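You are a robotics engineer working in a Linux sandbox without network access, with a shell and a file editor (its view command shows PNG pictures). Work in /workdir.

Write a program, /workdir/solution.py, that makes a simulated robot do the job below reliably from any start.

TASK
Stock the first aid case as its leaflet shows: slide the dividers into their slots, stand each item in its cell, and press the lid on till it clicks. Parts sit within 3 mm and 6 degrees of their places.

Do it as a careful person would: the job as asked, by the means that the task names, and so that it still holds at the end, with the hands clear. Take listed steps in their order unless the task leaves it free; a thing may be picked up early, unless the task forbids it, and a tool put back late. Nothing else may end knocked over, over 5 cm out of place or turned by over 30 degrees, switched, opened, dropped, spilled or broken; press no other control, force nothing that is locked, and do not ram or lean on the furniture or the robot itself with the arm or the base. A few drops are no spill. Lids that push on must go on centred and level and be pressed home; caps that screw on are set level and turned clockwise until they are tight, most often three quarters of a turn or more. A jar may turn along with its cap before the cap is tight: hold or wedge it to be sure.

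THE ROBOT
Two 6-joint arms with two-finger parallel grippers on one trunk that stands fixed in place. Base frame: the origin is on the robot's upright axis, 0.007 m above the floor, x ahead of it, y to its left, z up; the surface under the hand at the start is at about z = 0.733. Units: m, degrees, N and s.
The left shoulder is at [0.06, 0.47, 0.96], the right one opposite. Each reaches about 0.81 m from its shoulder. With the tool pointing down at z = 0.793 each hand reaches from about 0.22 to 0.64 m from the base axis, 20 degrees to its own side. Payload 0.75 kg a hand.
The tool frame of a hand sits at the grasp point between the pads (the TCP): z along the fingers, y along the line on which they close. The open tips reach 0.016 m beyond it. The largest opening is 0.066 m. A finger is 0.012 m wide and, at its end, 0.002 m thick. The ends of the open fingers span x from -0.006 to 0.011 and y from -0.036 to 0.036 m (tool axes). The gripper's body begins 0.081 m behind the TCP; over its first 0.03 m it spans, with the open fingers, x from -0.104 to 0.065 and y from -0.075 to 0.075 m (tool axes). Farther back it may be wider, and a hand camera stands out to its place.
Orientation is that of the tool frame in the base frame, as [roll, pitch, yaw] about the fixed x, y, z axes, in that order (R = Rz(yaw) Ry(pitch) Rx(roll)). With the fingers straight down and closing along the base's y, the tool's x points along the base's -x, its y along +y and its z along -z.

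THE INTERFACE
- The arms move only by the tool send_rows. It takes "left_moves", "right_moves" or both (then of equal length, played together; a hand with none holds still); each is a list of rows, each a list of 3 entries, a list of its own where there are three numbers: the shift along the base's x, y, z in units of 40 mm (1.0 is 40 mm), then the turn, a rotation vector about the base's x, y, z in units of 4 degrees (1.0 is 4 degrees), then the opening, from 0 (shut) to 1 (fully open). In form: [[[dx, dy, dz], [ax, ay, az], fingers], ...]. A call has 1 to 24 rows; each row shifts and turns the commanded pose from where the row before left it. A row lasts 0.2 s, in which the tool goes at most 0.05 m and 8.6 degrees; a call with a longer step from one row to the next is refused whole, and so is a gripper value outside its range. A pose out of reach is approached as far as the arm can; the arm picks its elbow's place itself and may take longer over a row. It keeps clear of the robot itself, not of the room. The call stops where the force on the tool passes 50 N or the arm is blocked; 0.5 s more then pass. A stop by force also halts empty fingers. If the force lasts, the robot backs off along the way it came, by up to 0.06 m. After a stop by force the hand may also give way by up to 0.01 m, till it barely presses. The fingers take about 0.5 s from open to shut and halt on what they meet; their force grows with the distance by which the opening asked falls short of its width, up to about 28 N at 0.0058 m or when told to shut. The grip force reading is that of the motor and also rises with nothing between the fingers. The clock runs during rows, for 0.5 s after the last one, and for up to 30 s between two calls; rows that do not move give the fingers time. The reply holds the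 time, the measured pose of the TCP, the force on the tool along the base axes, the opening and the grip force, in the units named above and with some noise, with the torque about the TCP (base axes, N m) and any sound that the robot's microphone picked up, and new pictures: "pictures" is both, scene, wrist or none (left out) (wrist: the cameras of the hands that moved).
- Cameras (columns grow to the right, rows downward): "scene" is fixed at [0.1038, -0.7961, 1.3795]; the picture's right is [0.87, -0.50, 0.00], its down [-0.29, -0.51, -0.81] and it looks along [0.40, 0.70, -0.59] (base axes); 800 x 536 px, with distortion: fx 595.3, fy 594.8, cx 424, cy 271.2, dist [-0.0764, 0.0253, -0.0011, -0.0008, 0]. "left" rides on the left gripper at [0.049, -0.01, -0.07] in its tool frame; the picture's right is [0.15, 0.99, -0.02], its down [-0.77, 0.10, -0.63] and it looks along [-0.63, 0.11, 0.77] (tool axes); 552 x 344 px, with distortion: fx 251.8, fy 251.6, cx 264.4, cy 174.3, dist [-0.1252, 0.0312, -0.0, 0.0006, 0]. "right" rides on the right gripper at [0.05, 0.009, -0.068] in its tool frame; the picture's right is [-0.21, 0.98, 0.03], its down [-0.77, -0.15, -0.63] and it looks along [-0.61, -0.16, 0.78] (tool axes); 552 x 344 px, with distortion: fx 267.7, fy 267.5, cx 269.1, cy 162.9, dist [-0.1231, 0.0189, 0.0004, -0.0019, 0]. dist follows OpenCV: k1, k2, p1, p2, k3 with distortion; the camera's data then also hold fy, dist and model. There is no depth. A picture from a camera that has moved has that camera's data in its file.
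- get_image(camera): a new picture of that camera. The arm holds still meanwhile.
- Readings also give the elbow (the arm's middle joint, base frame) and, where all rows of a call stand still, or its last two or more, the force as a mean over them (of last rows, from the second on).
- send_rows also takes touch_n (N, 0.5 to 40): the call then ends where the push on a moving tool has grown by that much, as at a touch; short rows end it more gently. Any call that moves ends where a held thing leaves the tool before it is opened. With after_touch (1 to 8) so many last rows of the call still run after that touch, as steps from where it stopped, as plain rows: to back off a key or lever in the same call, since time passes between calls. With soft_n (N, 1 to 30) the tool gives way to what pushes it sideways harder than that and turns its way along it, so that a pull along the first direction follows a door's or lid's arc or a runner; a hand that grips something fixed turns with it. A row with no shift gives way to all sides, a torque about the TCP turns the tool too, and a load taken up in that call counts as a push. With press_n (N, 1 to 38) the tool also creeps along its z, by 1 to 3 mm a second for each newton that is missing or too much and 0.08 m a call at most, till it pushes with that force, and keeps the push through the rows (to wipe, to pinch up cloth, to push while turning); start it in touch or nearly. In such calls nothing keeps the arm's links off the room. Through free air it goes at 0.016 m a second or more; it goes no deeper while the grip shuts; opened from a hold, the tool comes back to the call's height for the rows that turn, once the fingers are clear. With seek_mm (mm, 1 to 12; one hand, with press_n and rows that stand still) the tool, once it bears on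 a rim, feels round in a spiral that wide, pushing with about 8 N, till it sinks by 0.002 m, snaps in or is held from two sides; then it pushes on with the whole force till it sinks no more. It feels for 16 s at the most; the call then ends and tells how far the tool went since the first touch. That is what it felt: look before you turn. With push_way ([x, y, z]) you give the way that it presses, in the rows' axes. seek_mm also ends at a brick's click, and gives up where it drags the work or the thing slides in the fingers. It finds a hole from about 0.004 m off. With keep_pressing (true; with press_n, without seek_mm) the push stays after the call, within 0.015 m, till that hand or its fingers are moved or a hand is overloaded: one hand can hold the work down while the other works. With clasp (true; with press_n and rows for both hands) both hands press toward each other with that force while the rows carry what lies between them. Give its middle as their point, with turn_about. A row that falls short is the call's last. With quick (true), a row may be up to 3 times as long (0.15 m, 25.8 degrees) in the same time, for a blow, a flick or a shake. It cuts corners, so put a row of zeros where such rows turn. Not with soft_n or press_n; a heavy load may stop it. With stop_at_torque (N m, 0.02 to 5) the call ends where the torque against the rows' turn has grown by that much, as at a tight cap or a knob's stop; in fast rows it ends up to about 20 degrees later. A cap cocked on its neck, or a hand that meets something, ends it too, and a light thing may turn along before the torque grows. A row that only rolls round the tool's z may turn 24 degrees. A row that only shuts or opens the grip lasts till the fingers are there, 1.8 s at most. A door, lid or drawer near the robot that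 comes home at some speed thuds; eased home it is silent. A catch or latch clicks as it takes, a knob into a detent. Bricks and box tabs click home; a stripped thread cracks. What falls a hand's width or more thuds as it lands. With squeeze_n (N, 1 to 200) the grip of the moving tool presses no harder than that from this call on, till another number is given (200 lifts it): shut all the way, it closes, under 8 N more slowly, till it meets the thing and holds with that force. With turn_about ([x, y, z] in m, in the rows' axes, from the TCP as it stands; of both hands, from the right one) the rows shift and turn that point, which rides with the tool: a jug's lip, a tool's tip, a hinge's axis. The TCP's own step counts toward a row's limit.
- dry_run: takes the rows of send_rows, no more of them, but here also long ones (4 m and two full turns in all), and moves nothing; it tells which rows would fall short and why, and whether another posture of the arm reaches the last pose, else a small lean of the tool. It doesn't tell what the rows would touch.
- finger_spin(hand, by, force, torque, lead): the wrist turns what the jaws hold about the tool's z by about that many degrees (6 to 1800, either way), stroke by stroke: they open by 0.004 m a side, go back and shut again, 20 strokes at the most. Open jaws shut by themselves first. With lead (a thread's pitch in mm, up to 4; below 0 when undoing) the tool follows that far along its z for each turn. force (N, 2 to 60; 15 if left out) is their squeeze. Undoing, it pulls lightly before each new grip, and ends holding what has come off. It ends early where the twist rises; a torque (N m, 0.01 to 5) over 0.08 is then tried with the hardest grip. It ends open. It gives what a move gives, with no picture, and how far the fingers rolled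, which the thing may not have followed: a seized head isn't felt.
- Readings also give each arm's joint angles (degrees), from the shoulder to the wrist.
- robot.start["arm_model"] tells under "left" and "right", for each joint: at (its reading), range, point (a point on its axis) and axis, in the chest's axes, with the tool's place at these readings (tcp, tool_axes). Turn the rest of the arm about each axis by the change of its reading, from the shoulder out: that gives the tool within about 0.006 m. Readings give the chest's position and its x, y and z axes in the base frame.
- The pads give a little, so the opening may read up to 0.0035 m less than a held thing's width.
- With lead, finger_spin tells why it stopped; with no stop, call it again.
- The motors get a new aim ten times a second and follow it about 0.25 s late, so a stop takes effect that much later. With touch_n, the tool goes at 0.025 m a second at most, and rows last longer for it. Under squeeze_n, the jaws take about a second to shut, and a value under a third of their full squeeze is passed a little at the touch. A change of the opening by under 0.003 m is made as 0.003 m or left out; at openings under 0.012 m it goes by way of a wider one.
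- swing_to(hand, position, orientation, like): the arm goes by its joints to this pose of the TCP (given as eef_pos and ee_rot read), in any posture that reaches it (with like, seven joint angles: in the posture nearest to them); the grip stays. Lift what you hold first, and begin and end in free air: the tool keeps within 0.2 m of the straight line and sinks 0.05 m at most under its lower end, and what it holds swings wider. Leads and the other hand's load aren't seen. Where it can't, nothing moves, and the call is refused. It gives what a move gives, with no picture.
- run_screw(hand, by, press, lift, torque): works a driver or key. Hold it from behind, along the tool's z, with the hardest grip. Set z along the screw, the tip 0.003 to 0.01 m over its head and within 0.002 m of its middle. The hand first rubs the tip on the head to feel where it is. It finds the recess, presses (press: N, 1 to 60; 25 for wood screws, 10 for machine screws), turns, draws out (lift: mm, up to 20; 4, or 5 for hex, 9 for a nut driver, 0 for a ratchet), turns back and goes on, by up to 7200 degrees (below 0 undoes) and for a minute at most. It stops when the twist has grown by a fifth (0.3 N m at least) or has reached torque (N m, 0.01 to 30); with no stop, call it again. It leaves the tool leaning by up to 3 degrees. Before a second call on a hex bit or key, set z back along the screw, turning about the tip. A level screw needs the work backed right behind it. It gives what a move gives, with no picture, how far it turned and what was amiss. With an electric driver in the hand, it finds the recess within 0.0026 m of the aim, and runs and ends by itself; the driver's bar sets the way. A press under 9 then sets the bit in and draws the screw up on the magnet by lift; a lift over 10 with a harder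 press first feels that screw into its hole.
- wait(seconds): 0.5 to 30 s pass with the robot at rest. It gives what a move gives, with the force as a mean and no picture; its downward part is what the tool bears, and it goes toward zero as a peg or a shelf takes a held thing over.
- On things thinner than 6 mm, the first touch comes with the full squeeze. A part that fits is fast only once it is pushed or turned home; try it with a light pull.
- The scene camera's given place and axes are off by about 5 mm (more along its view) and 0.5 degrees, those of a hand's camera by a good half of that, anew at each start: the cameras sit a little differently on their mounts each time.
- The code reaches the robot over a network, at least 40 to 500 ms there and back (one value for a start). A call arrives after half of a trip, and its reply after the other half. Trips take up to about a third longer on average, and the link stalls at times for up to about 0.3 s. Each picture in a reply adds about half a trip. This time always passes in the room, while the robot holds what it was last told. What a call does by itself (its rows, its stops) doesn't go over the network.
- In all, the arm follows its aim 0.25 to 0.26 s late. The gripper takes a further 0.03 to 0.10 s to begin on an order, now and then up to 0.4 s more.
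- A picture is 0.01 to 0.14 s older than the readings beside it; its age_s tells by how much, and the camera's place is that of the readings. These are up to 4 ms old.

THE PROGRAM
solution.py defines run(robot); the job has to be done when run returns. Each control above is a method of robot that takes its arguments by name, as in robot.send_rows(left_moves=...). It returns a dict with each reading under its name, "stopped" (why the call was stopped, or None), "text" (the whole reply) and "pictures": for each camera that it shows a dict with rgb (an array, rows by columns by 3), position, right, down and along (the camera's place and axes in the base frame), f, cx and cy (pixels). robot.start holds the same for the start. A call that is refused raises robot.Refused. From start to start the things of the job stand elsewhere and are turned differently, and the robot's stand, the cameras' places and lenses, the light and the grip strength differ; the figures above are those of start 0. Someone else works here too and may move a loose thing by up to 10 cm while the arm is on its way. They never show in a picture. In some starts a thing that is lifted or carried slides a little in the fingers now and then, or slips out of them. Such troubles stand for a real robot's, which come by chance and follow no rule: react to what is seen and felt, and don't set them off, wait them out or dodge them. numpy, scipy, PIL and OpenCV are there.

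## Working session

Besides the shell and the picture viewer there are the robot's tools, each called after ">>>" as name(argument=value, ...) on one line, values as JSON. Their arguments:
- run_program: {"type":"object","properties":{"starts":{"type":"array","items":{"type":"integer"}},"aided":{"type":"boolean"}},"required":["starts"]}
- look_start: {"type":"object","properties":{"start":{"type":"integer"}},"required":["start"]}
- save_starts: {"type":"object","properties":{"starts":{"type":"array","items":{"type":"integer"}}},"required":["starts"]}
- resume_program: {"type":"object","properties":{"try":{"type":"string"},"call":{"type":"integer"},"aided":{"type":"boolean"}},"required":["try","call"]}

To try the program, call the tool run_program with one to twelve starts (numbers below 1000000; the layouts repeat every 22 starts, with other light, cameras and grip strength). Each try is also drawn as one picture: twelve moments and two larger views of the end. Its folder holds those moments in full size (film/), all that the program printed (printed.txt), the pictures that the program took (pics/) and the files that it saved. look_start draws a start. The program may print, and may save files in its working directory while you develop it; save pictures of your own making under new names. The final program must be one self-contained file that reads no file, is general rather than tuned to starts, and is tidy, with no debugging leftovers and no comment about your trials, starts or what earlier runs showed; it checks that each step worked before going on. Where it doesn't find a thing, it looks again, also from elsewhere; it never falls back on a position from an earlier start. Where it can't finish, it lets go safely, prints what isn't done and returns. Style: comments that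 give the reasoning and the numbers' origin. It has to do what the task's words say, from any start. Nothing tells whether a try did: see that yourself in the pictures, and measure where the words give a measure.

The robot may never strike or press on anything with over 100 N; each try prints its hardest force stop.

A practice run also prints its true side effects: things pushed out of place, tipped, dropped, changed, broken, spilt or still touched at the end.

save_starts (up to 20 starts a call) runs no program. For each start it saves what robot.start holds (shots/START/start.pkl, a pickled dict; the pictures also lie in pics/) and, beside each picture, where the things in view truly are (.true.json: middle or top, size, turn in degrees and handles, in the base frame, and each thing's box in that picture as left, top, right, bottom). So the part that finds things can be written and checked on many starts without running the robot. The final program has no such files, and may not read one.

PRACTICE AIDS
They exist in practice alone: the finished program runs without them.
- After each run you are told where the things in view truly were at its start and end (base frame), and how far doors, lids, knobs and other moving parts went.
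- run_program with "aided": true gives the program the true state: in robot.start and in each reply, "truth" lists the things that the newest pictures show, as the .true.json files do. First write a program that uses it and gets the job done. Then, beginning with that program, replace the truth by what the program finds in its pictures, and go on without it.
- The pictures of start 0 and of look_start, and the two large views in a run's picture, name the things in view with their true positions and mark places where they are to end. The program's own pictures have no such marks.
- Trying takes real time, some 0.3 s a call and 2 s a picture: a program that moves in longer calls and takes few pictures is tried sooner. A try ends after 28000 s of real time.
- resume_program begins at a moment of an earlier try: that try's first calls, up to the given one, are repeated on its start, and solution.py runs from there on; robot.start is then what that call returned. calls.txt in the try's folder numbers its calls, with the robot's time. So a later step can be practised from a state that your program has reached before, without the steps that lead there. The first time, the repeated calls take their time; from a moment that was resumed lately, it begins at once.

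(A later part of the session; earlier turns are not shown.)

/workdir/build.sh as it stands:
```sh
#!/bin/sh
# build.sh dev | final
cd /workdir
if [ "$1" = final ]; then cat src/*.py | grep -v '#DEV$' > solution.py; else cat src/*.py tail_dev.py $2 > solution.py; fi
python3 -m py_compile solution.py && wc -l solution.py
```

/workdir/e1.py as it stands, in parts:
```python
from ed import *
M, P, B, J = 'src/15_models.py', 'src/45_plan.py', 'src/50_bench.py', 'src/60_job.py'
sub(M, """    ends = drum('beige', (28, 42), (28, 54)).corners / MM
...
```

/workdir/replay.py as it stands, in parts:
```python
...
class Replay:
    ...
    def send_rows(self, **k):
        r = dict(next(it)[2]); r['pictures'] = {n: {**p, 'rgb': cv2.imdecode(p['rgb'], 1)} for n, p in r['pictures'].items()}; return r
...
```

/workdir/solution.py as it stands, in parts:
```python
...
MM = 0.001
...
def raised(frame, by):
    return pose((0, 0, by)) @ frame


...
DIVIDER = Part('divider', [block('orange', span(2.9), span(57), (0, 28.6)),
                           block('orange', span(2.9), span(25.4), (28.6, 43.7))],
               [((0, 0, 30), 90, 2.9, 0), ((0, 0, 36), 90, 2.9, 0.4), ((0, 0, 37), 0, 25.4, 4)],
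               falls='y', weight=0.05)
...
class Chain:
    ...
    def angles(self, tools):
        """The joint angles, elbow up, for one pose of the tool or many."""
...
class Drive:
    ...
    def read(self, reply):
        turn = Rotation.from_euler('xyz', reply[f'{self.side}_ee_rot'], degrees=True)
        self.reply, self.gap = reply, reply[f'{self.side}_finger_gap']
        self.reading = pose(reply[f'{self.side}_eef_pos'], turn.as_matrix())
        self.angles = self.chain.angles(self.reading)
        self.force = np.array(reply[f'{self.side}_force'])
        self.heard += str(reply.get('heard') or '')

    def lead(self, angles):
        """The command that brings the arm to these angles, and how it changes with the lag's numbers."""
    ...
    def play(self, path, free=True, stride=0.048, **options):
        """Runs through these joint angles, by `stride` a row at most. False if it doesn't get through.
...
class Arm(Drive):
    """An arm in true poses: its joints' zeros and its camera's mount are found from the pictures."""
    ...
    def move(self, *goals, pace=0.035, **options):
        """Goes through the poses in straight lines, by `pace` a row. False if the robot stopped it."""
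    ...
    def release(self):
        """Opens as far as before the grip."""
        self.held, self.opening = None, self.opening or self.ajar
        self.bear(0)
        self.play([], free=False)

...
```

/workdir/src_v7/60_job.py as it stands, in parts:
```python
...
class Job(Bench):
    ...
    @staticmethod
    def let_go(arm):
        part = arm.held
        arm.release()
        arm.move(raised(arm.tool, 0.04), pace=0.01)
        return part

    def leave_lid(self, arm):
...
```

View /workdir/m.jpg

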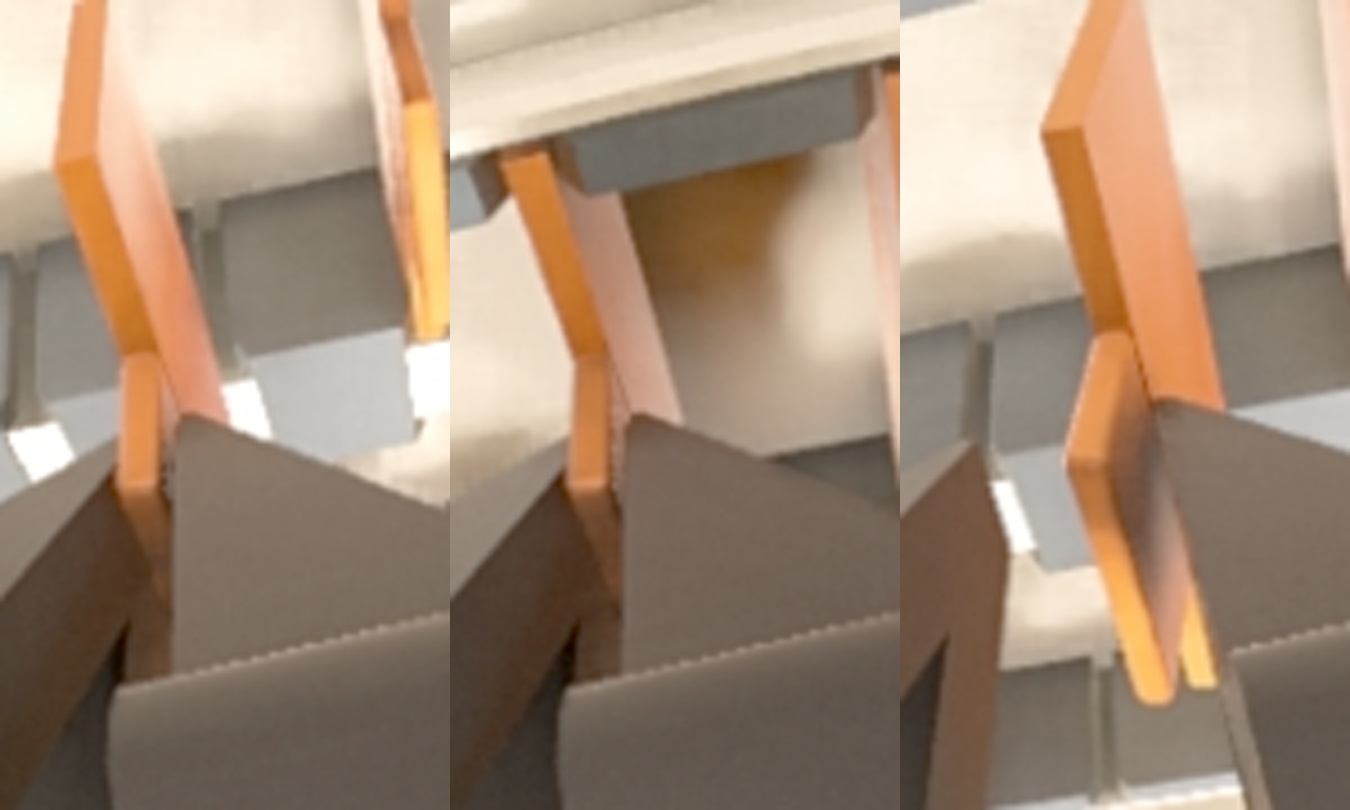

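```bash
cd /workdir && cat > probe256b.py <<'EOF'
import numpy as np
def run(robot):
    def go(tag, shift, gap, n=1):
        r = robot.send_rows(right_moves=[[(np.array(shift) / 40 / n).tolist(), [0, 0, 0], gap / 66]] * n + ([[[0, 0, 0], [0, 0, 0], gap / 66]] if any(shift) else []), pictures='wrist')
        T = r.get('truth') or []
        d = min((t for t in T if 'divider' in t['name']), key=lambda t: np.linalg.norm(np.array(t['centre'])[:2] - (0.428, 0.013)))
        c = [t for t in T if t['name'] == 'first aid case'][0]
        print(tag, r['right_eef_pos'], r['right_finger_gap'], r['right_force'], 'div', d['centre'], d['tilt'], 'case', c['centre'])
    steps = eval(open('/workdir/variant.txt').readline())
    for s in steps: go(*s)
EOF
cp probe256b.py solution.py; echo "[('open',(0,0,0),14),('down',(0,0,-3),14),('up',(0,0,20),14,2),('up',(0,0,20),14,2)]" > variant.txt
```

```text
(no output)
```

>>> resume_program(try="074_start256", call=226, aided=true)

```text
start 256: the program ran to its end; ended at 617 s after 4 calls; force stops 0; side effects: the hand isn't clear of aid divider; picture: runs/077_start256/film.png
truly, at the start (base frame, m): first aid case middle [0.557, 0.079, 0.761], turned -120.0 degrees; case divider middle [0.329, -0.103, 0.768], turned 67.0 degrees; case divider middle [0.306, -0.174, 0.768], turned 76.0 degrees; case divider middle [0.291, -0.227, 0.768], turned 81.0 degrees; case divider middle [0.269, -0.307, 0.768], turned 70.0 degrees; case divider middle [0.38, -0.142, 0.768], turned 63.0 degrees; case divider middle [0.37, -0.163, 0.768], turned 55.0 degrees; case divider middle [0.372, -0.228, 0.768], turned 80.0 degrees; case divider middle [0.346, -0.325, 0.768], turned 73.0 degrees; eye wash bottle middle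 [0.539, 0.432, 0.78], turned 51.0 degrees; burn gel jar middle [0.525, 0.358, 0.774], turned 124.0 degrees; bandage strip box middle [0.521, 0.304, 0.779], turned -92.0 degrees; gauze pad box middle [0.607, 0.371, 0.775], turned 169.0 degrees; elastic bandage middle [0.445, 0.315, 0.773]; exam glove box middle [0.626, 0.457, 0.777], turned -135.0 degrees; iodine bottle middle [0.458, 0.47, 0.781], turned -27.0 degrees
truly, at the end (base frame, m): first aid case middle [0.446, 0.043, 0.761], turned -37.0 degrees; case divider middle [0.427, 0.1, 0.77], turned -37.0 degrees; case divider middle [0.365, 0.06, 0.77], turned 143.0 degrees; case divider middle [0.405, 0.03, 0.77], turned 143.0 degrees; case divider middle [0.38, -0.143, 0.768], turned 63.0 degrees; case divider middle [0.425, 0.015, 0.77], turned -37.0 degrees; case divider middle [0.467, 0.07, 0.77], turned 143.0 degrees; eye wash bottle middle [0.539, 0.432, 0.78], turned 51.0 degrees; burn gel jar middle [0.525, 0.358, 0.774], turned 124.0 degrees; bandage strip box middle [0.521, 0.304, 0.779], turned -92.0 degrees; gauze pad box middle [0.607, 0.371, 0.775], turned 169.0 degrees; elastic bandage middle [0.445, 0.315, 0.773]; exam glove box middle [0.626, 0.457, 0.777], turned -135.0 degrees; iodine bottle middle [0.458, 0.47, 0.781], turned -27.0 degrees; cotton ball jar middle [0.457, 0.374, 0.774], turned 151.0 degrees; cold spray can middle [0.559, 0.482, 0.782], turned 79.0 degrees
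open [0.4297, 0.0064, 0.7918] 0.0141 [-0.6, -1.9, -0.4] div [0.425, 0.014, 0.771] 2 case [0.446, 0.043, 0.761]
down [0.4295, 0.0076, 0.7876] 0.0141 [-9.9, -13.5, 2.1] div [0.425, 0.015, 0.77] 1 case [0.446, 0.043, 0.761]
up [0.4269, 0.0044, 0.7895] 0.0141 [0.6, 1.6, -5.2] div [0.425, 0.015, 0.77] 0 case [0.446, 0.043, 0.761]
up [0.4273, 0.0054, 0.8068] 0.0141 [1.0, 1.3, -7.2] div [0.425, 0.015, 0.77] 0 case [0.446, 0.043, 0.761]
```

```bash
cd /workdir && cp final_v5.py solution.py
```

```text
(no output)
```

```bash
cd /workdir && cp probe256b.py solution.py; echo "[('open',(0,0,0),14),('up',(0,0,30),14,3),('down',(0,0,-30),14,3),('down',(0,0,-1),14),('up',(0,0,30),14,3),('down',(0,0,-30),14,3),('down',(0,0,-1),14),('up',(0,0,30),14,3),('down',(0,0,-30),14,3),('down',(0,0,-1),14),('up',(0,0,30),14,3),('up',(0,0,40),14,3)]" > variant.txt
```

```text
(no output)
```

>>> resume_program(try="074_start256", call=226, aided=true)

```text
start 256: the program ran to its end; ended at 629 s after 12 calls; force stops 0; side effects: none; picture: runs/078_start256/film.png
truly, at the start (base frame, m): first aid case middle [0.557, 0.079, 0.761], turned -120.0 degrees; case divider middle [0.329, -0.103, 0.768], turned 67.0 degrees; case divider middle [0.306, -0.174, 0.768], turned 76.0 degrees; case divider middle [0.291, -0.227, 0.768], turned 81.0 degrees; case divider middle [0.269, -0.307, 0.768], turned 70.0 degrees; case divider middle [0.38, -0.142, 0.768], turned 63.0 degrees; case divider middle [0.37, -0.163, 0.768], turned 55.0 degrees; case divider middle [0.372, -0.228, 0.768], turned 80.0 degrees; case divider middle [0.346, -0.325, 0.768], turned 73.0 degrees; eye wash bottle middle [0.539, 0.432, 0.78], turned 51.0 degrees; burn gel jar middle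 [0.525, 0.358, 0.774], turned 124.0 degrees; bandage strip box middle [0.521, 0.304, 0.779], turned -92.0 degrees; gauze pad box middle [0.607, 0.371, 0.775], turned 169.0 degrees; elastic bandage middle [0.445, 0.315, 0.773]; exam glove box middle [0.626, 0.457, 0.777], turned -135.0 degrees; iodine bottle middle [0.458, 0.47, 0.781], turned -27.0 degrees
truly, at the end (base frame, m): first aid case middle [0.446, 0.043, 0.761], turned -37.0 degrees; case divider middle [0.427, 0.1, 0.77], turned -37.0 degrees; case divider middle [0.547, 0.011, 0.77], turned 143.0 degrees; case divider middle [0.365, 0.06, 0.77], turned 143.0 degrees; case divider middle [0.405, 0.03, 0.77], turned 143.0 degrees; case divider middle [0.38, -0.143, 0.768], turned 63.0 degrees; case divider middle [0.424, 0.015, 0.77], turned -37.0 degrees; case divider middle [0.467, 0.07, 0.77], turned 143.0 degrees; eye wash bottle middle [0.539, 0.432, 0.78], turned 51.0 degrees; burn gel jar middle [0.525, 0.358, 0.774], turned 124.0 degrees; bandage strip box middle [0.521, 0.304, 0.779], turned -92.0 degrees; gauze pad box middle [0.607, 0.371, 0.775], turned 169.0 degrees; elastic bandage middle [0.445, 0.315, 0.773]; exam glove box middle [0.626, 0.457, 0.777], turned -135.0 degrees; iodine bottle middle [0.458, 0.47, 0.781], turned -27.0 degrees; cotton ball jar middle [0.457, 0.374, 0.774], turned 151.0 degrees
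open [0.4297, 0.0064, 0.7918] 0.0141 [-0.6, -1.9, -0.4] div [0.425, 0.014, 0.771] 2 case [0.446, 0.043, 0.761]
up [0.4259, 0.0046, 0.8] 0.0141 [1.8, 1.9, -6.9] div [0.424, 0.015, 0.77] 0 case [0.446, 0.043, 0.761]
down [0.4313, 0.0108, 0.7942] 0.0141 [1.1, 2.7, 4.2] div [0.424, 0.015, 0.77] 0 case [0.446, 0.043, 0.761]
down [0.4313, 0.0108, 0.7942] 0.0141 [1.3, 1.6, 3.3] div [0.424, 0.015, 0.77] 0 case [0.446, 0.043, 0.761]
up [0.4266, 0.0054, 0.8012] 0.0141 [5.4, 8.5, -6.0] div [0.424, 0.015, 0.77] 0 case [0.446, 0.043, 0.761]
down [0.4307, 0.0103, 0.7937] 0.0141 [0.7, 0.8, 4.8] div [0.424, 0.015, 0.77] 0 case [0.446, 0.043, 0.761]
down [0.4307, 0.01, 0.7918] 0.0141 [-0.9, -1.0, 2.6] div [0.424, 0.015, 0.77] 0 case [0.446, 0.043, 0.761]
up [0.4265, 0.0051, 0.7978] 0.0141 [2.2, 3.5, -6.1] div [0.424, 0.015, 0.77] 0 case [0.446, 0.043, 0.761]
down [0.4313, 0.0112, 0.7928] 0.0141 [1.1, 1.3, 4.2] div [0.424, 0.015, 0.77] 0 case [0.446, 0.043, 0.761]
down [0.4313, 0.011, 0.7924] 0.0141 [0.8, 1.4, 4.2] div [0.424, 0.015, 0.77] 0 case [0.446, 0.043, 0.761]
up [0.4262, 0.0048, 0.7966] 0.0141 [1.8, 2.0, -6.7] div [0.424, 0.015, 0.77] 0 case [0.446, 0.043, 0.761]
up [0.427, 0.0065, 0.8364] 0.0141 [2.1, 2.0, -7.0] div [0.424, 0.015, 0.77] 0 case [0.446, 0.043, 0.761]
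```

```bash
cd /workdir && cp final_v5.py solution.py; sed -n 38,142p src/15_models.py; sed -n 165,200p src/15_models.py
```

```text
PLAY = 11 * MM      # by which the fingers are wider apart than what they go round


class Part(Thing):
    """A thing to be handled, with all poses of the tool (`grips`, in its frame) that can hold it.

    A hold is the place that the fingers' ends pass by `depth`, the hand's heading (degrees), the
    width there, and how much less it is liked than the best. The hand may lean in each, also
    `sideways`. `turns` are the rotations that leave the part looking the same, and `falls` the
    axes about which it can topple. It is held with `squeeze` newtons at most, and weighs about `weight`.
    """

    def __init__(self, name, solids, holds, sideways=(0,), depth=0, turns=2, falls='', squeeze=200, weight=0.3):
        super().__init__(name, solids)
        self.kind = self.squeezed = self
        self.squeeze, self.weight = squeeze, weight
        self.give = 0.0         # by how much it is narrower in the fingers
        self.turns = np.array([upright(0, 0, 0, 2 * np.pi * k / turns) for k in range(turns)])
        self.rests = [np.eye(4)]
        for axis in falls:
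            turn = pose(turn=np.eye(3)['xy'.index(axis)] * 90 * DEG)
            corners = carry(turn, self.corners)
            self.rests.append(pose(-corners.min(0) - np.ptp(corners, axis=0) * [0.5, 0.5, 0]) @ turn)
        ways = np.array([(*place, *rest, lean, side) for place, *rest in holds
                         for lean in range(-140, 141, 5) for side in sideways])
        self.grips = np.array([hand_pose(way[:3] * MM, *way[[3, 6, 7]] * DEG) for way in ways])
        self.grips = self.grips @ pose(depth * MM * UP - TIP)
        self.widths, self.drawbacks = ways[:, 4] * MM, ways[:, 5]
        # Fingers that lean sideways need more room on their way down.
        self.openings = self.widths + PLAY + 3 * depth * MM * np.abs(ways[:, 7] * DEG)
        self.plain = (ways[:, 5] == 0) & np.isin(ways[:, 6], (0, 15, 25, 35, 40, 45, 50)) & (ways[:, 7] % 10 == 0)

    @property
    def soft(self):
        return self.kind.give > 0

    @property
    def dented(self):
        return self.solids is not self.kind.solids


PITCH, UNITS = 25, 10           # each row of the case is ten units long, with slots between them
ROW = 35.1                      # from the spine's middle to a row's
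FLOOR, RIM = 6, 36              # heights in the case
FAR, NEAR = 1, -1               # the rows; the near one lies along the wall with the label


def make_case():
    """x runs to the right and y away from the label; grey ribs with chamfers form the slots."""
    length, width = 249.6, 128.2    # inside
    solids = [block('white', span(length), span(width), (2.6, FLOOR))]
    holds = [((side * 128.3, y, 21), 90, 7, 1.5) for side in (-1, 1) for y in (-45, -25, 25)]       # end walls
    for k in range(UNITS):
        left, right = (k - UNITS / 2) * PITCH + np.array([1.85, PITCH - 1.85])
        profile = [(x, z) for x in (left, right) for z in (FLOOR, RIM - 3)]
        profile += [(left + 1.6, RIM), (right - 1.6, RIM)]
        for ys in (span(20), (width / 2 - 4.4, width / 2), (-width / 2, 4.4 - width / 2)):
            solids.append(Solid('rib', [(x, y, z) for y in ys for x, z in profile]))
        if k:
            solids.append(block('white', (left - 5.3, left + 1.6), span(12.2), (FLOOR, RIM)))
        holds.append((((left + right) / 2, 0, 18), 0, 20, abs(k - 4.5) / 4))                    # spine
    for side in (-1, 1):
        for out, zs in ((np.array([0, 2.5]), (2.6, RIM)), (np.array([2.5, 7]), (26.6, 27.2))):  # wall, flange
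            solids.append(block('white', span(length + 2 * out[1]), side * (width / 2 + out), zs))
            solids.append(block('white', side * (length / 2 + out), span(width + 2 * out[0]), zs))
    return Part('case', solids, holds)


def carton(name, colour, length, height):
    """Held above the case's rim and its own middle, gently enough for card; a thin one also by its faces."""
    holds = [((0, 0, 37), 0, 43.6, 0), ((0, 0, height - 12), 0, 43.6, 0.4)]
    holds += [((0, 0, 49), 90, length, 0.6)] * (length < 20)
    solids = [block(shade, span(length), span(43.6), np.multiply(zs, height))
              for shade, zs in ((colour, (0.3, 1)), ('label', (0.1, 0.3)), (colour, (0, 0.1)))]
    return Part(name, solids, holds, (-15, -7, 0, 7, 15), falls='xy', squeeze=5)


def round_item(name, colour, width, band, top, *cap, squeeze=7):
    """The label has a white `band` between these heights; `top` gives the body's upper rings."""
    solids = [drum(colour, (width, band[1]), *top), drum('label', (width, band[0]), (width, band[1])),
              drum(colour, (width - 8 * bool(cap), 0), (width - 3 * bool(cap), band[0])), *cap]
    holds = [((0, 0, 37), 0, width, 0), ((0, 0, 43), 0, width, 0.4)]
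    return Part(name, solids, holds, turns=24, falls='y', squeeze=squeeze)


def dented_roll(length, width):
    """The roll is so soft that even the lightest grip leaves it dented, with an oval top to go by."""
    ends, half = drum('beige', (width, 42), (width, 54)).corners / MM, ((length - width) / 2, 0, 0)
    top = np.r_[ends - half, ends + half]
    foot = np.r_[top[top[:, 2] < 43], drum('beige', (41.6, 0), (41.6, 10)).corners / MM]
    return Solid('beige', top), Solid('hidden', foot)


def make_bandage():
    roll = round_item('elastic bandage', 'beige', 41.6, (20.3, 34.8), [(41.6, 55)], squeeze=1.1)
    roll.give, roll.squeezed = 19 * MM, copy.copy(roll)
    Thing.__init__(roll.squeezed, roll.name, dented_roll(40.6, 30))
    roll.squeezed.turns = DIVIDER.turns
    return roll


def make_tray(xs, ys):
    return Thing('tray', [block('white', xs, ys, (6, 8))])


LID = Part('lid', [bevelled('green', span(99.6), span(15.5), (75.2, 86.5), 1.7)]
           + [bevelled('green', (side * 39, side * 49.8), span(15.5), (56.7, 78.2), 1.7) for side in (-1, 1)]
           + [block('clear', span(262.7), span(140), (0, 58.4))],
           [((0, 0, 80), 0, 15.5, 0)], range(-30, 31, 10), depth=12, weight=2.5)
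LID.sign = Thing('lid', LID.solids[:3])
LID_SEAT = pose((0, 0, 27 * MM))     # on the case's flange
TRAY_FLOOR = 4 * MM
TRAYS = {'left': make_tray(span(284), span(254)), 'right': make_tray(span(290), span(318))}     # roughly

SHEET = pose(turn=(60 * DEG, 0, 0))     # the leaflet leans back; y runs up the sheet
PANEL = SHEET @ pose((134.5 * MM, 64.3 * MM, 0))     # its drawing of the stocked case from above
PANEL_SCALE = 0.464
LEAFLET = Thing('leaflet', [Solid(colour, carry(SHEET, list(itertools.product(*sides)))) for colour, *sides in (
    ('white', span(421.4), (0, 301), (-1, 0)), ('rib', (73.3, 195.8), (31.4, 97.2), (0, 0.1)))])
LEAFLET.sign = Thing('leaflet', [block('white', span(421), (0, 24), (0, 6))])
# Till they have been seen, things may stand anywhere round the case, and the leaflet behind it.
UNSEEN = Thing('unseen', [block('hidden', span(1400), span(700), (0, 95)),
                          Solid('hidden', [(x, y, z) for x in span(560) for y, z in ((100, 0), (250, 270), (400, 0))])])
# The items' colours in print, over the mean red, green and blue of the whole drawing.
INKS = {'purple': (1.14, 0.99, 1.31), 'green': (0.92, 1.20, 0.96), 'red': (1.26, 0.76, 0.69),
        'yellow': (1.33, 1.25, 0.70), 'pink': (1.36, 1.05, 1.21), 'grey': (0.99, 1.00, 1.04),
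        'beige': (0.94, 0.88, 0.78), 'teal': (0.61, 1.09, 1.14), 'blue': (0.62, 0.82, 1.14),
        'brown': (0.77, 0.70, 0.67)}
```

```bash
cd /workdir && cat > probe_tail2.py <<'EOF'


def run(robot):
    Arm.view = lambda self: None
    arm = Arm(robot, 'right')
    arm.way = np.sign(arm.chain.angles(raised(arm.tool, -1 * MM)) - arm.angles)
    arm.command = arm.lead(arm.angles)[0]
    def say(tag):
        r = arm.reply; T = r.get('truth') or []
        d = min((t for t in T if 'divider' in t['name']), key=lambda t: np.linalg.norm(np.array(t['centre'])[:2] - (0.428, 0.013)))
        c = [t for t in T if t['name'] == 'first aid case'][0]
        print(tag, r['right_eef_pos'], r['right_finger_gap'], r['right_force'], 'div', d['centre'], d['tilt'], 'case', c['centre'])
    arm.opening = 0.0139
    arm.play([], free=False, pictures='wrist'); say('open')
    for dz, pace in eval(open('/workdir/variant.txt').readline()):
        arm.move(raised(arm.tool, dz * MM), pace=pace * MM, free=False, pictures='wrist'); say(dz)
EOF
cat final_v5.py probe_tail2.py > probe256c.py; cp probe256c.py solution.py; echo "[(15,10),(-15,4),(15,10),(-18,4),(40,10)]" > variant.txt
```

```text
(no output)
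```

>>> resume_program(try="074_start256", call=226, aided=true)

```text
start 256: the program ran to its end; ended at 623 s after 6 calls; force stops 0; side effects: the hand isn't clear of aid divider; picture: runs/079_start256/film.png
truly, at the start (base frame, m): first aid case middle [0.557, 0.079, 0.761], turned -120.0 degrees; case divider middle [0.329, -0.103, 0.768], turned 67.0 degrees; case divider middle [0.306, -0.174, 0.768], turned 76.0 degrees; case divider middle [0.291, -0.227, 0.768], turned 81.0 degrees; case divider middle [0.269, -0.307, 0.768], turned 70.0 degrees; case divider middle [0.38, -0.142, 0.768], turned 63.0 degrees; case divider middle [0.37, -0.163, 0.768], turned 55.0 degrees; case divider middle [0.372, -0.228, 0.768], turned 80.0 degrees; case divider middle [0.346, -0.325, 0.768], turned 73.0 degrees; eye wash bottle middle [0.539, 0.432, 0.78], turned 51.0 degrees; burn gel jar middle [0.525, 0.358, 0.774], turned 124.0 degrees; bandage strip box middle [0.521, 0.304, 0.779], turned -92.0 degrees; gauze pad box middle [0.607, 0.371, 0.775], turned 169.0 degrees; elastic bandage middle [0.445, 0.315, 0.773]; exam glove box middle [0.626, 0.457, 0.777], turned -135.0 degrees; iodine bottle middle [0.458, 0.47, 0.781], turned -27.0 degrees
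truly, at the end (base frame, m): first aid case middle [0.446, 0.043, 0.761], turned -37.0 degrees; case divider middle [0.427, 0.1, 0.77], turned -37.0 degrees; case divider middle [0.547, 0.011, 0.77], turned 143.0 degrees; case divider middle [0.365, 0.06, 0.77], turned 143.0 degrees; case divider middle [0.405, 0.03, 0.77], turned 143.0 degrees; case divider middle [0.38, -0.143, 0.768], turned 63.0 degrees; case divider middle [0.425, 0.015, 0.77], turned -37.0 degrees; case divider middle [0.467, 0.07, 0.77], turned 143.0 degrees; eye wash bottle middle [0.539, 0.432, 0.78], turned 51.0 degrees; burn gel jar middle [0.525, 0.358, 0.774], turned 124.0 degrees; bandage strip box middle [0.521, 0.304, 0.779], turned -92.0 degrees; gauze pad box middle [0.607, 0.371, 0.775], turned 169.0 degrees; elastic bandage middle [0.445, 0.315, 0.773]; exam glove box middle [0.626, 0.457, 0.777], turned -135.0 degrees; iodine bottle middle [0.458, 0.47, 0.781], turned -27.0 degrees; cotton ball jar middle [0.457, 0.374, 0.774], turned 151.0 degrees
open [0.4297, 0.0064, 0.7918] 0.0141 [-0.6, -1.9, -0.4] div [0.425, 0.014, 0.771] 2 case [0.446, 0.043, 0.761]
15 [0.4309, 0.0083, 0.8024] 0.0141 [1.8, 1.9, -6.9] div [0.425, 0.015, 0.77] 2 case [0.446, 0.043, 0.761]
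-15 [0.4319, 0.0096, 0.7874] 0.0141 [-5.1, -5.3, 3.8] div [0.425, 0.015, 0.77] 1 case [0.446, 0.043, 0.761]
15 [0.4337, 0.0122, 0.7986] 0.0141 [2.4, 3.1, -7.1] div [0.425, 0.015, 0.77] 2 case [0.446, 0.043, 0.761]
-18 [0.4344, 0.0128, 0.7804] 0.0141 [-6.9, -9.4, 4.5] div [0.425, 0.015, 0.77] 0 case [0.446, 0.043, 0.761]
40 [0.4355, 0.0148, 0.8159] 0.0141 [1.1, 2.4, -6.7] div [0.425, 0.015, 0.77] 1 case [0.446, 0.043, 0.761]
```

```bash
cd /workdir && cp final_v5.py solution.py
```

```text
(no output)
```

```bash
cd /workdir && cat ed.py && python3 - <<'EOF'
p='src/60_job.py'; s=open(p).read()
old="""    def let_go(arm):
        part = arm.held
        arm.release()
"""
new="""    def let_go(arm):
        part = arm.held
        arm.release()
        if part and part.kind is DIVIDER:       # it can cling to a finger at its tab's foot; a rub strips it off
            arm.move(raised(arm.tool, -3.5 * MM), pace=0.004, free=False)
"""
assert s.count(old)==1
open(p,'w').write(s.replace(old,new))
EOF
./build.sh final && python3 tidy.py; awk 'length>120' solution.py | head; cp solution.py final_v6.py; cp -r src src_v8
```

```text
def sub(path, old, new):
    s = open(path).read(); assert s.count(old) == 1, (path, old[:50], s.count(old)); open(path, 'w').write(s.replace(old, new))
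def between(path, a, b, new):
    s = open(path).read(); i = s.index(a); j = s.index(b, i + 1) if b else len(s); open(path, 'w').write(s[:i] + new + s[j:])
2175 solution.py
used once: ['run']
undefined: {'trouble', 'mishap', 'refusal'}
```

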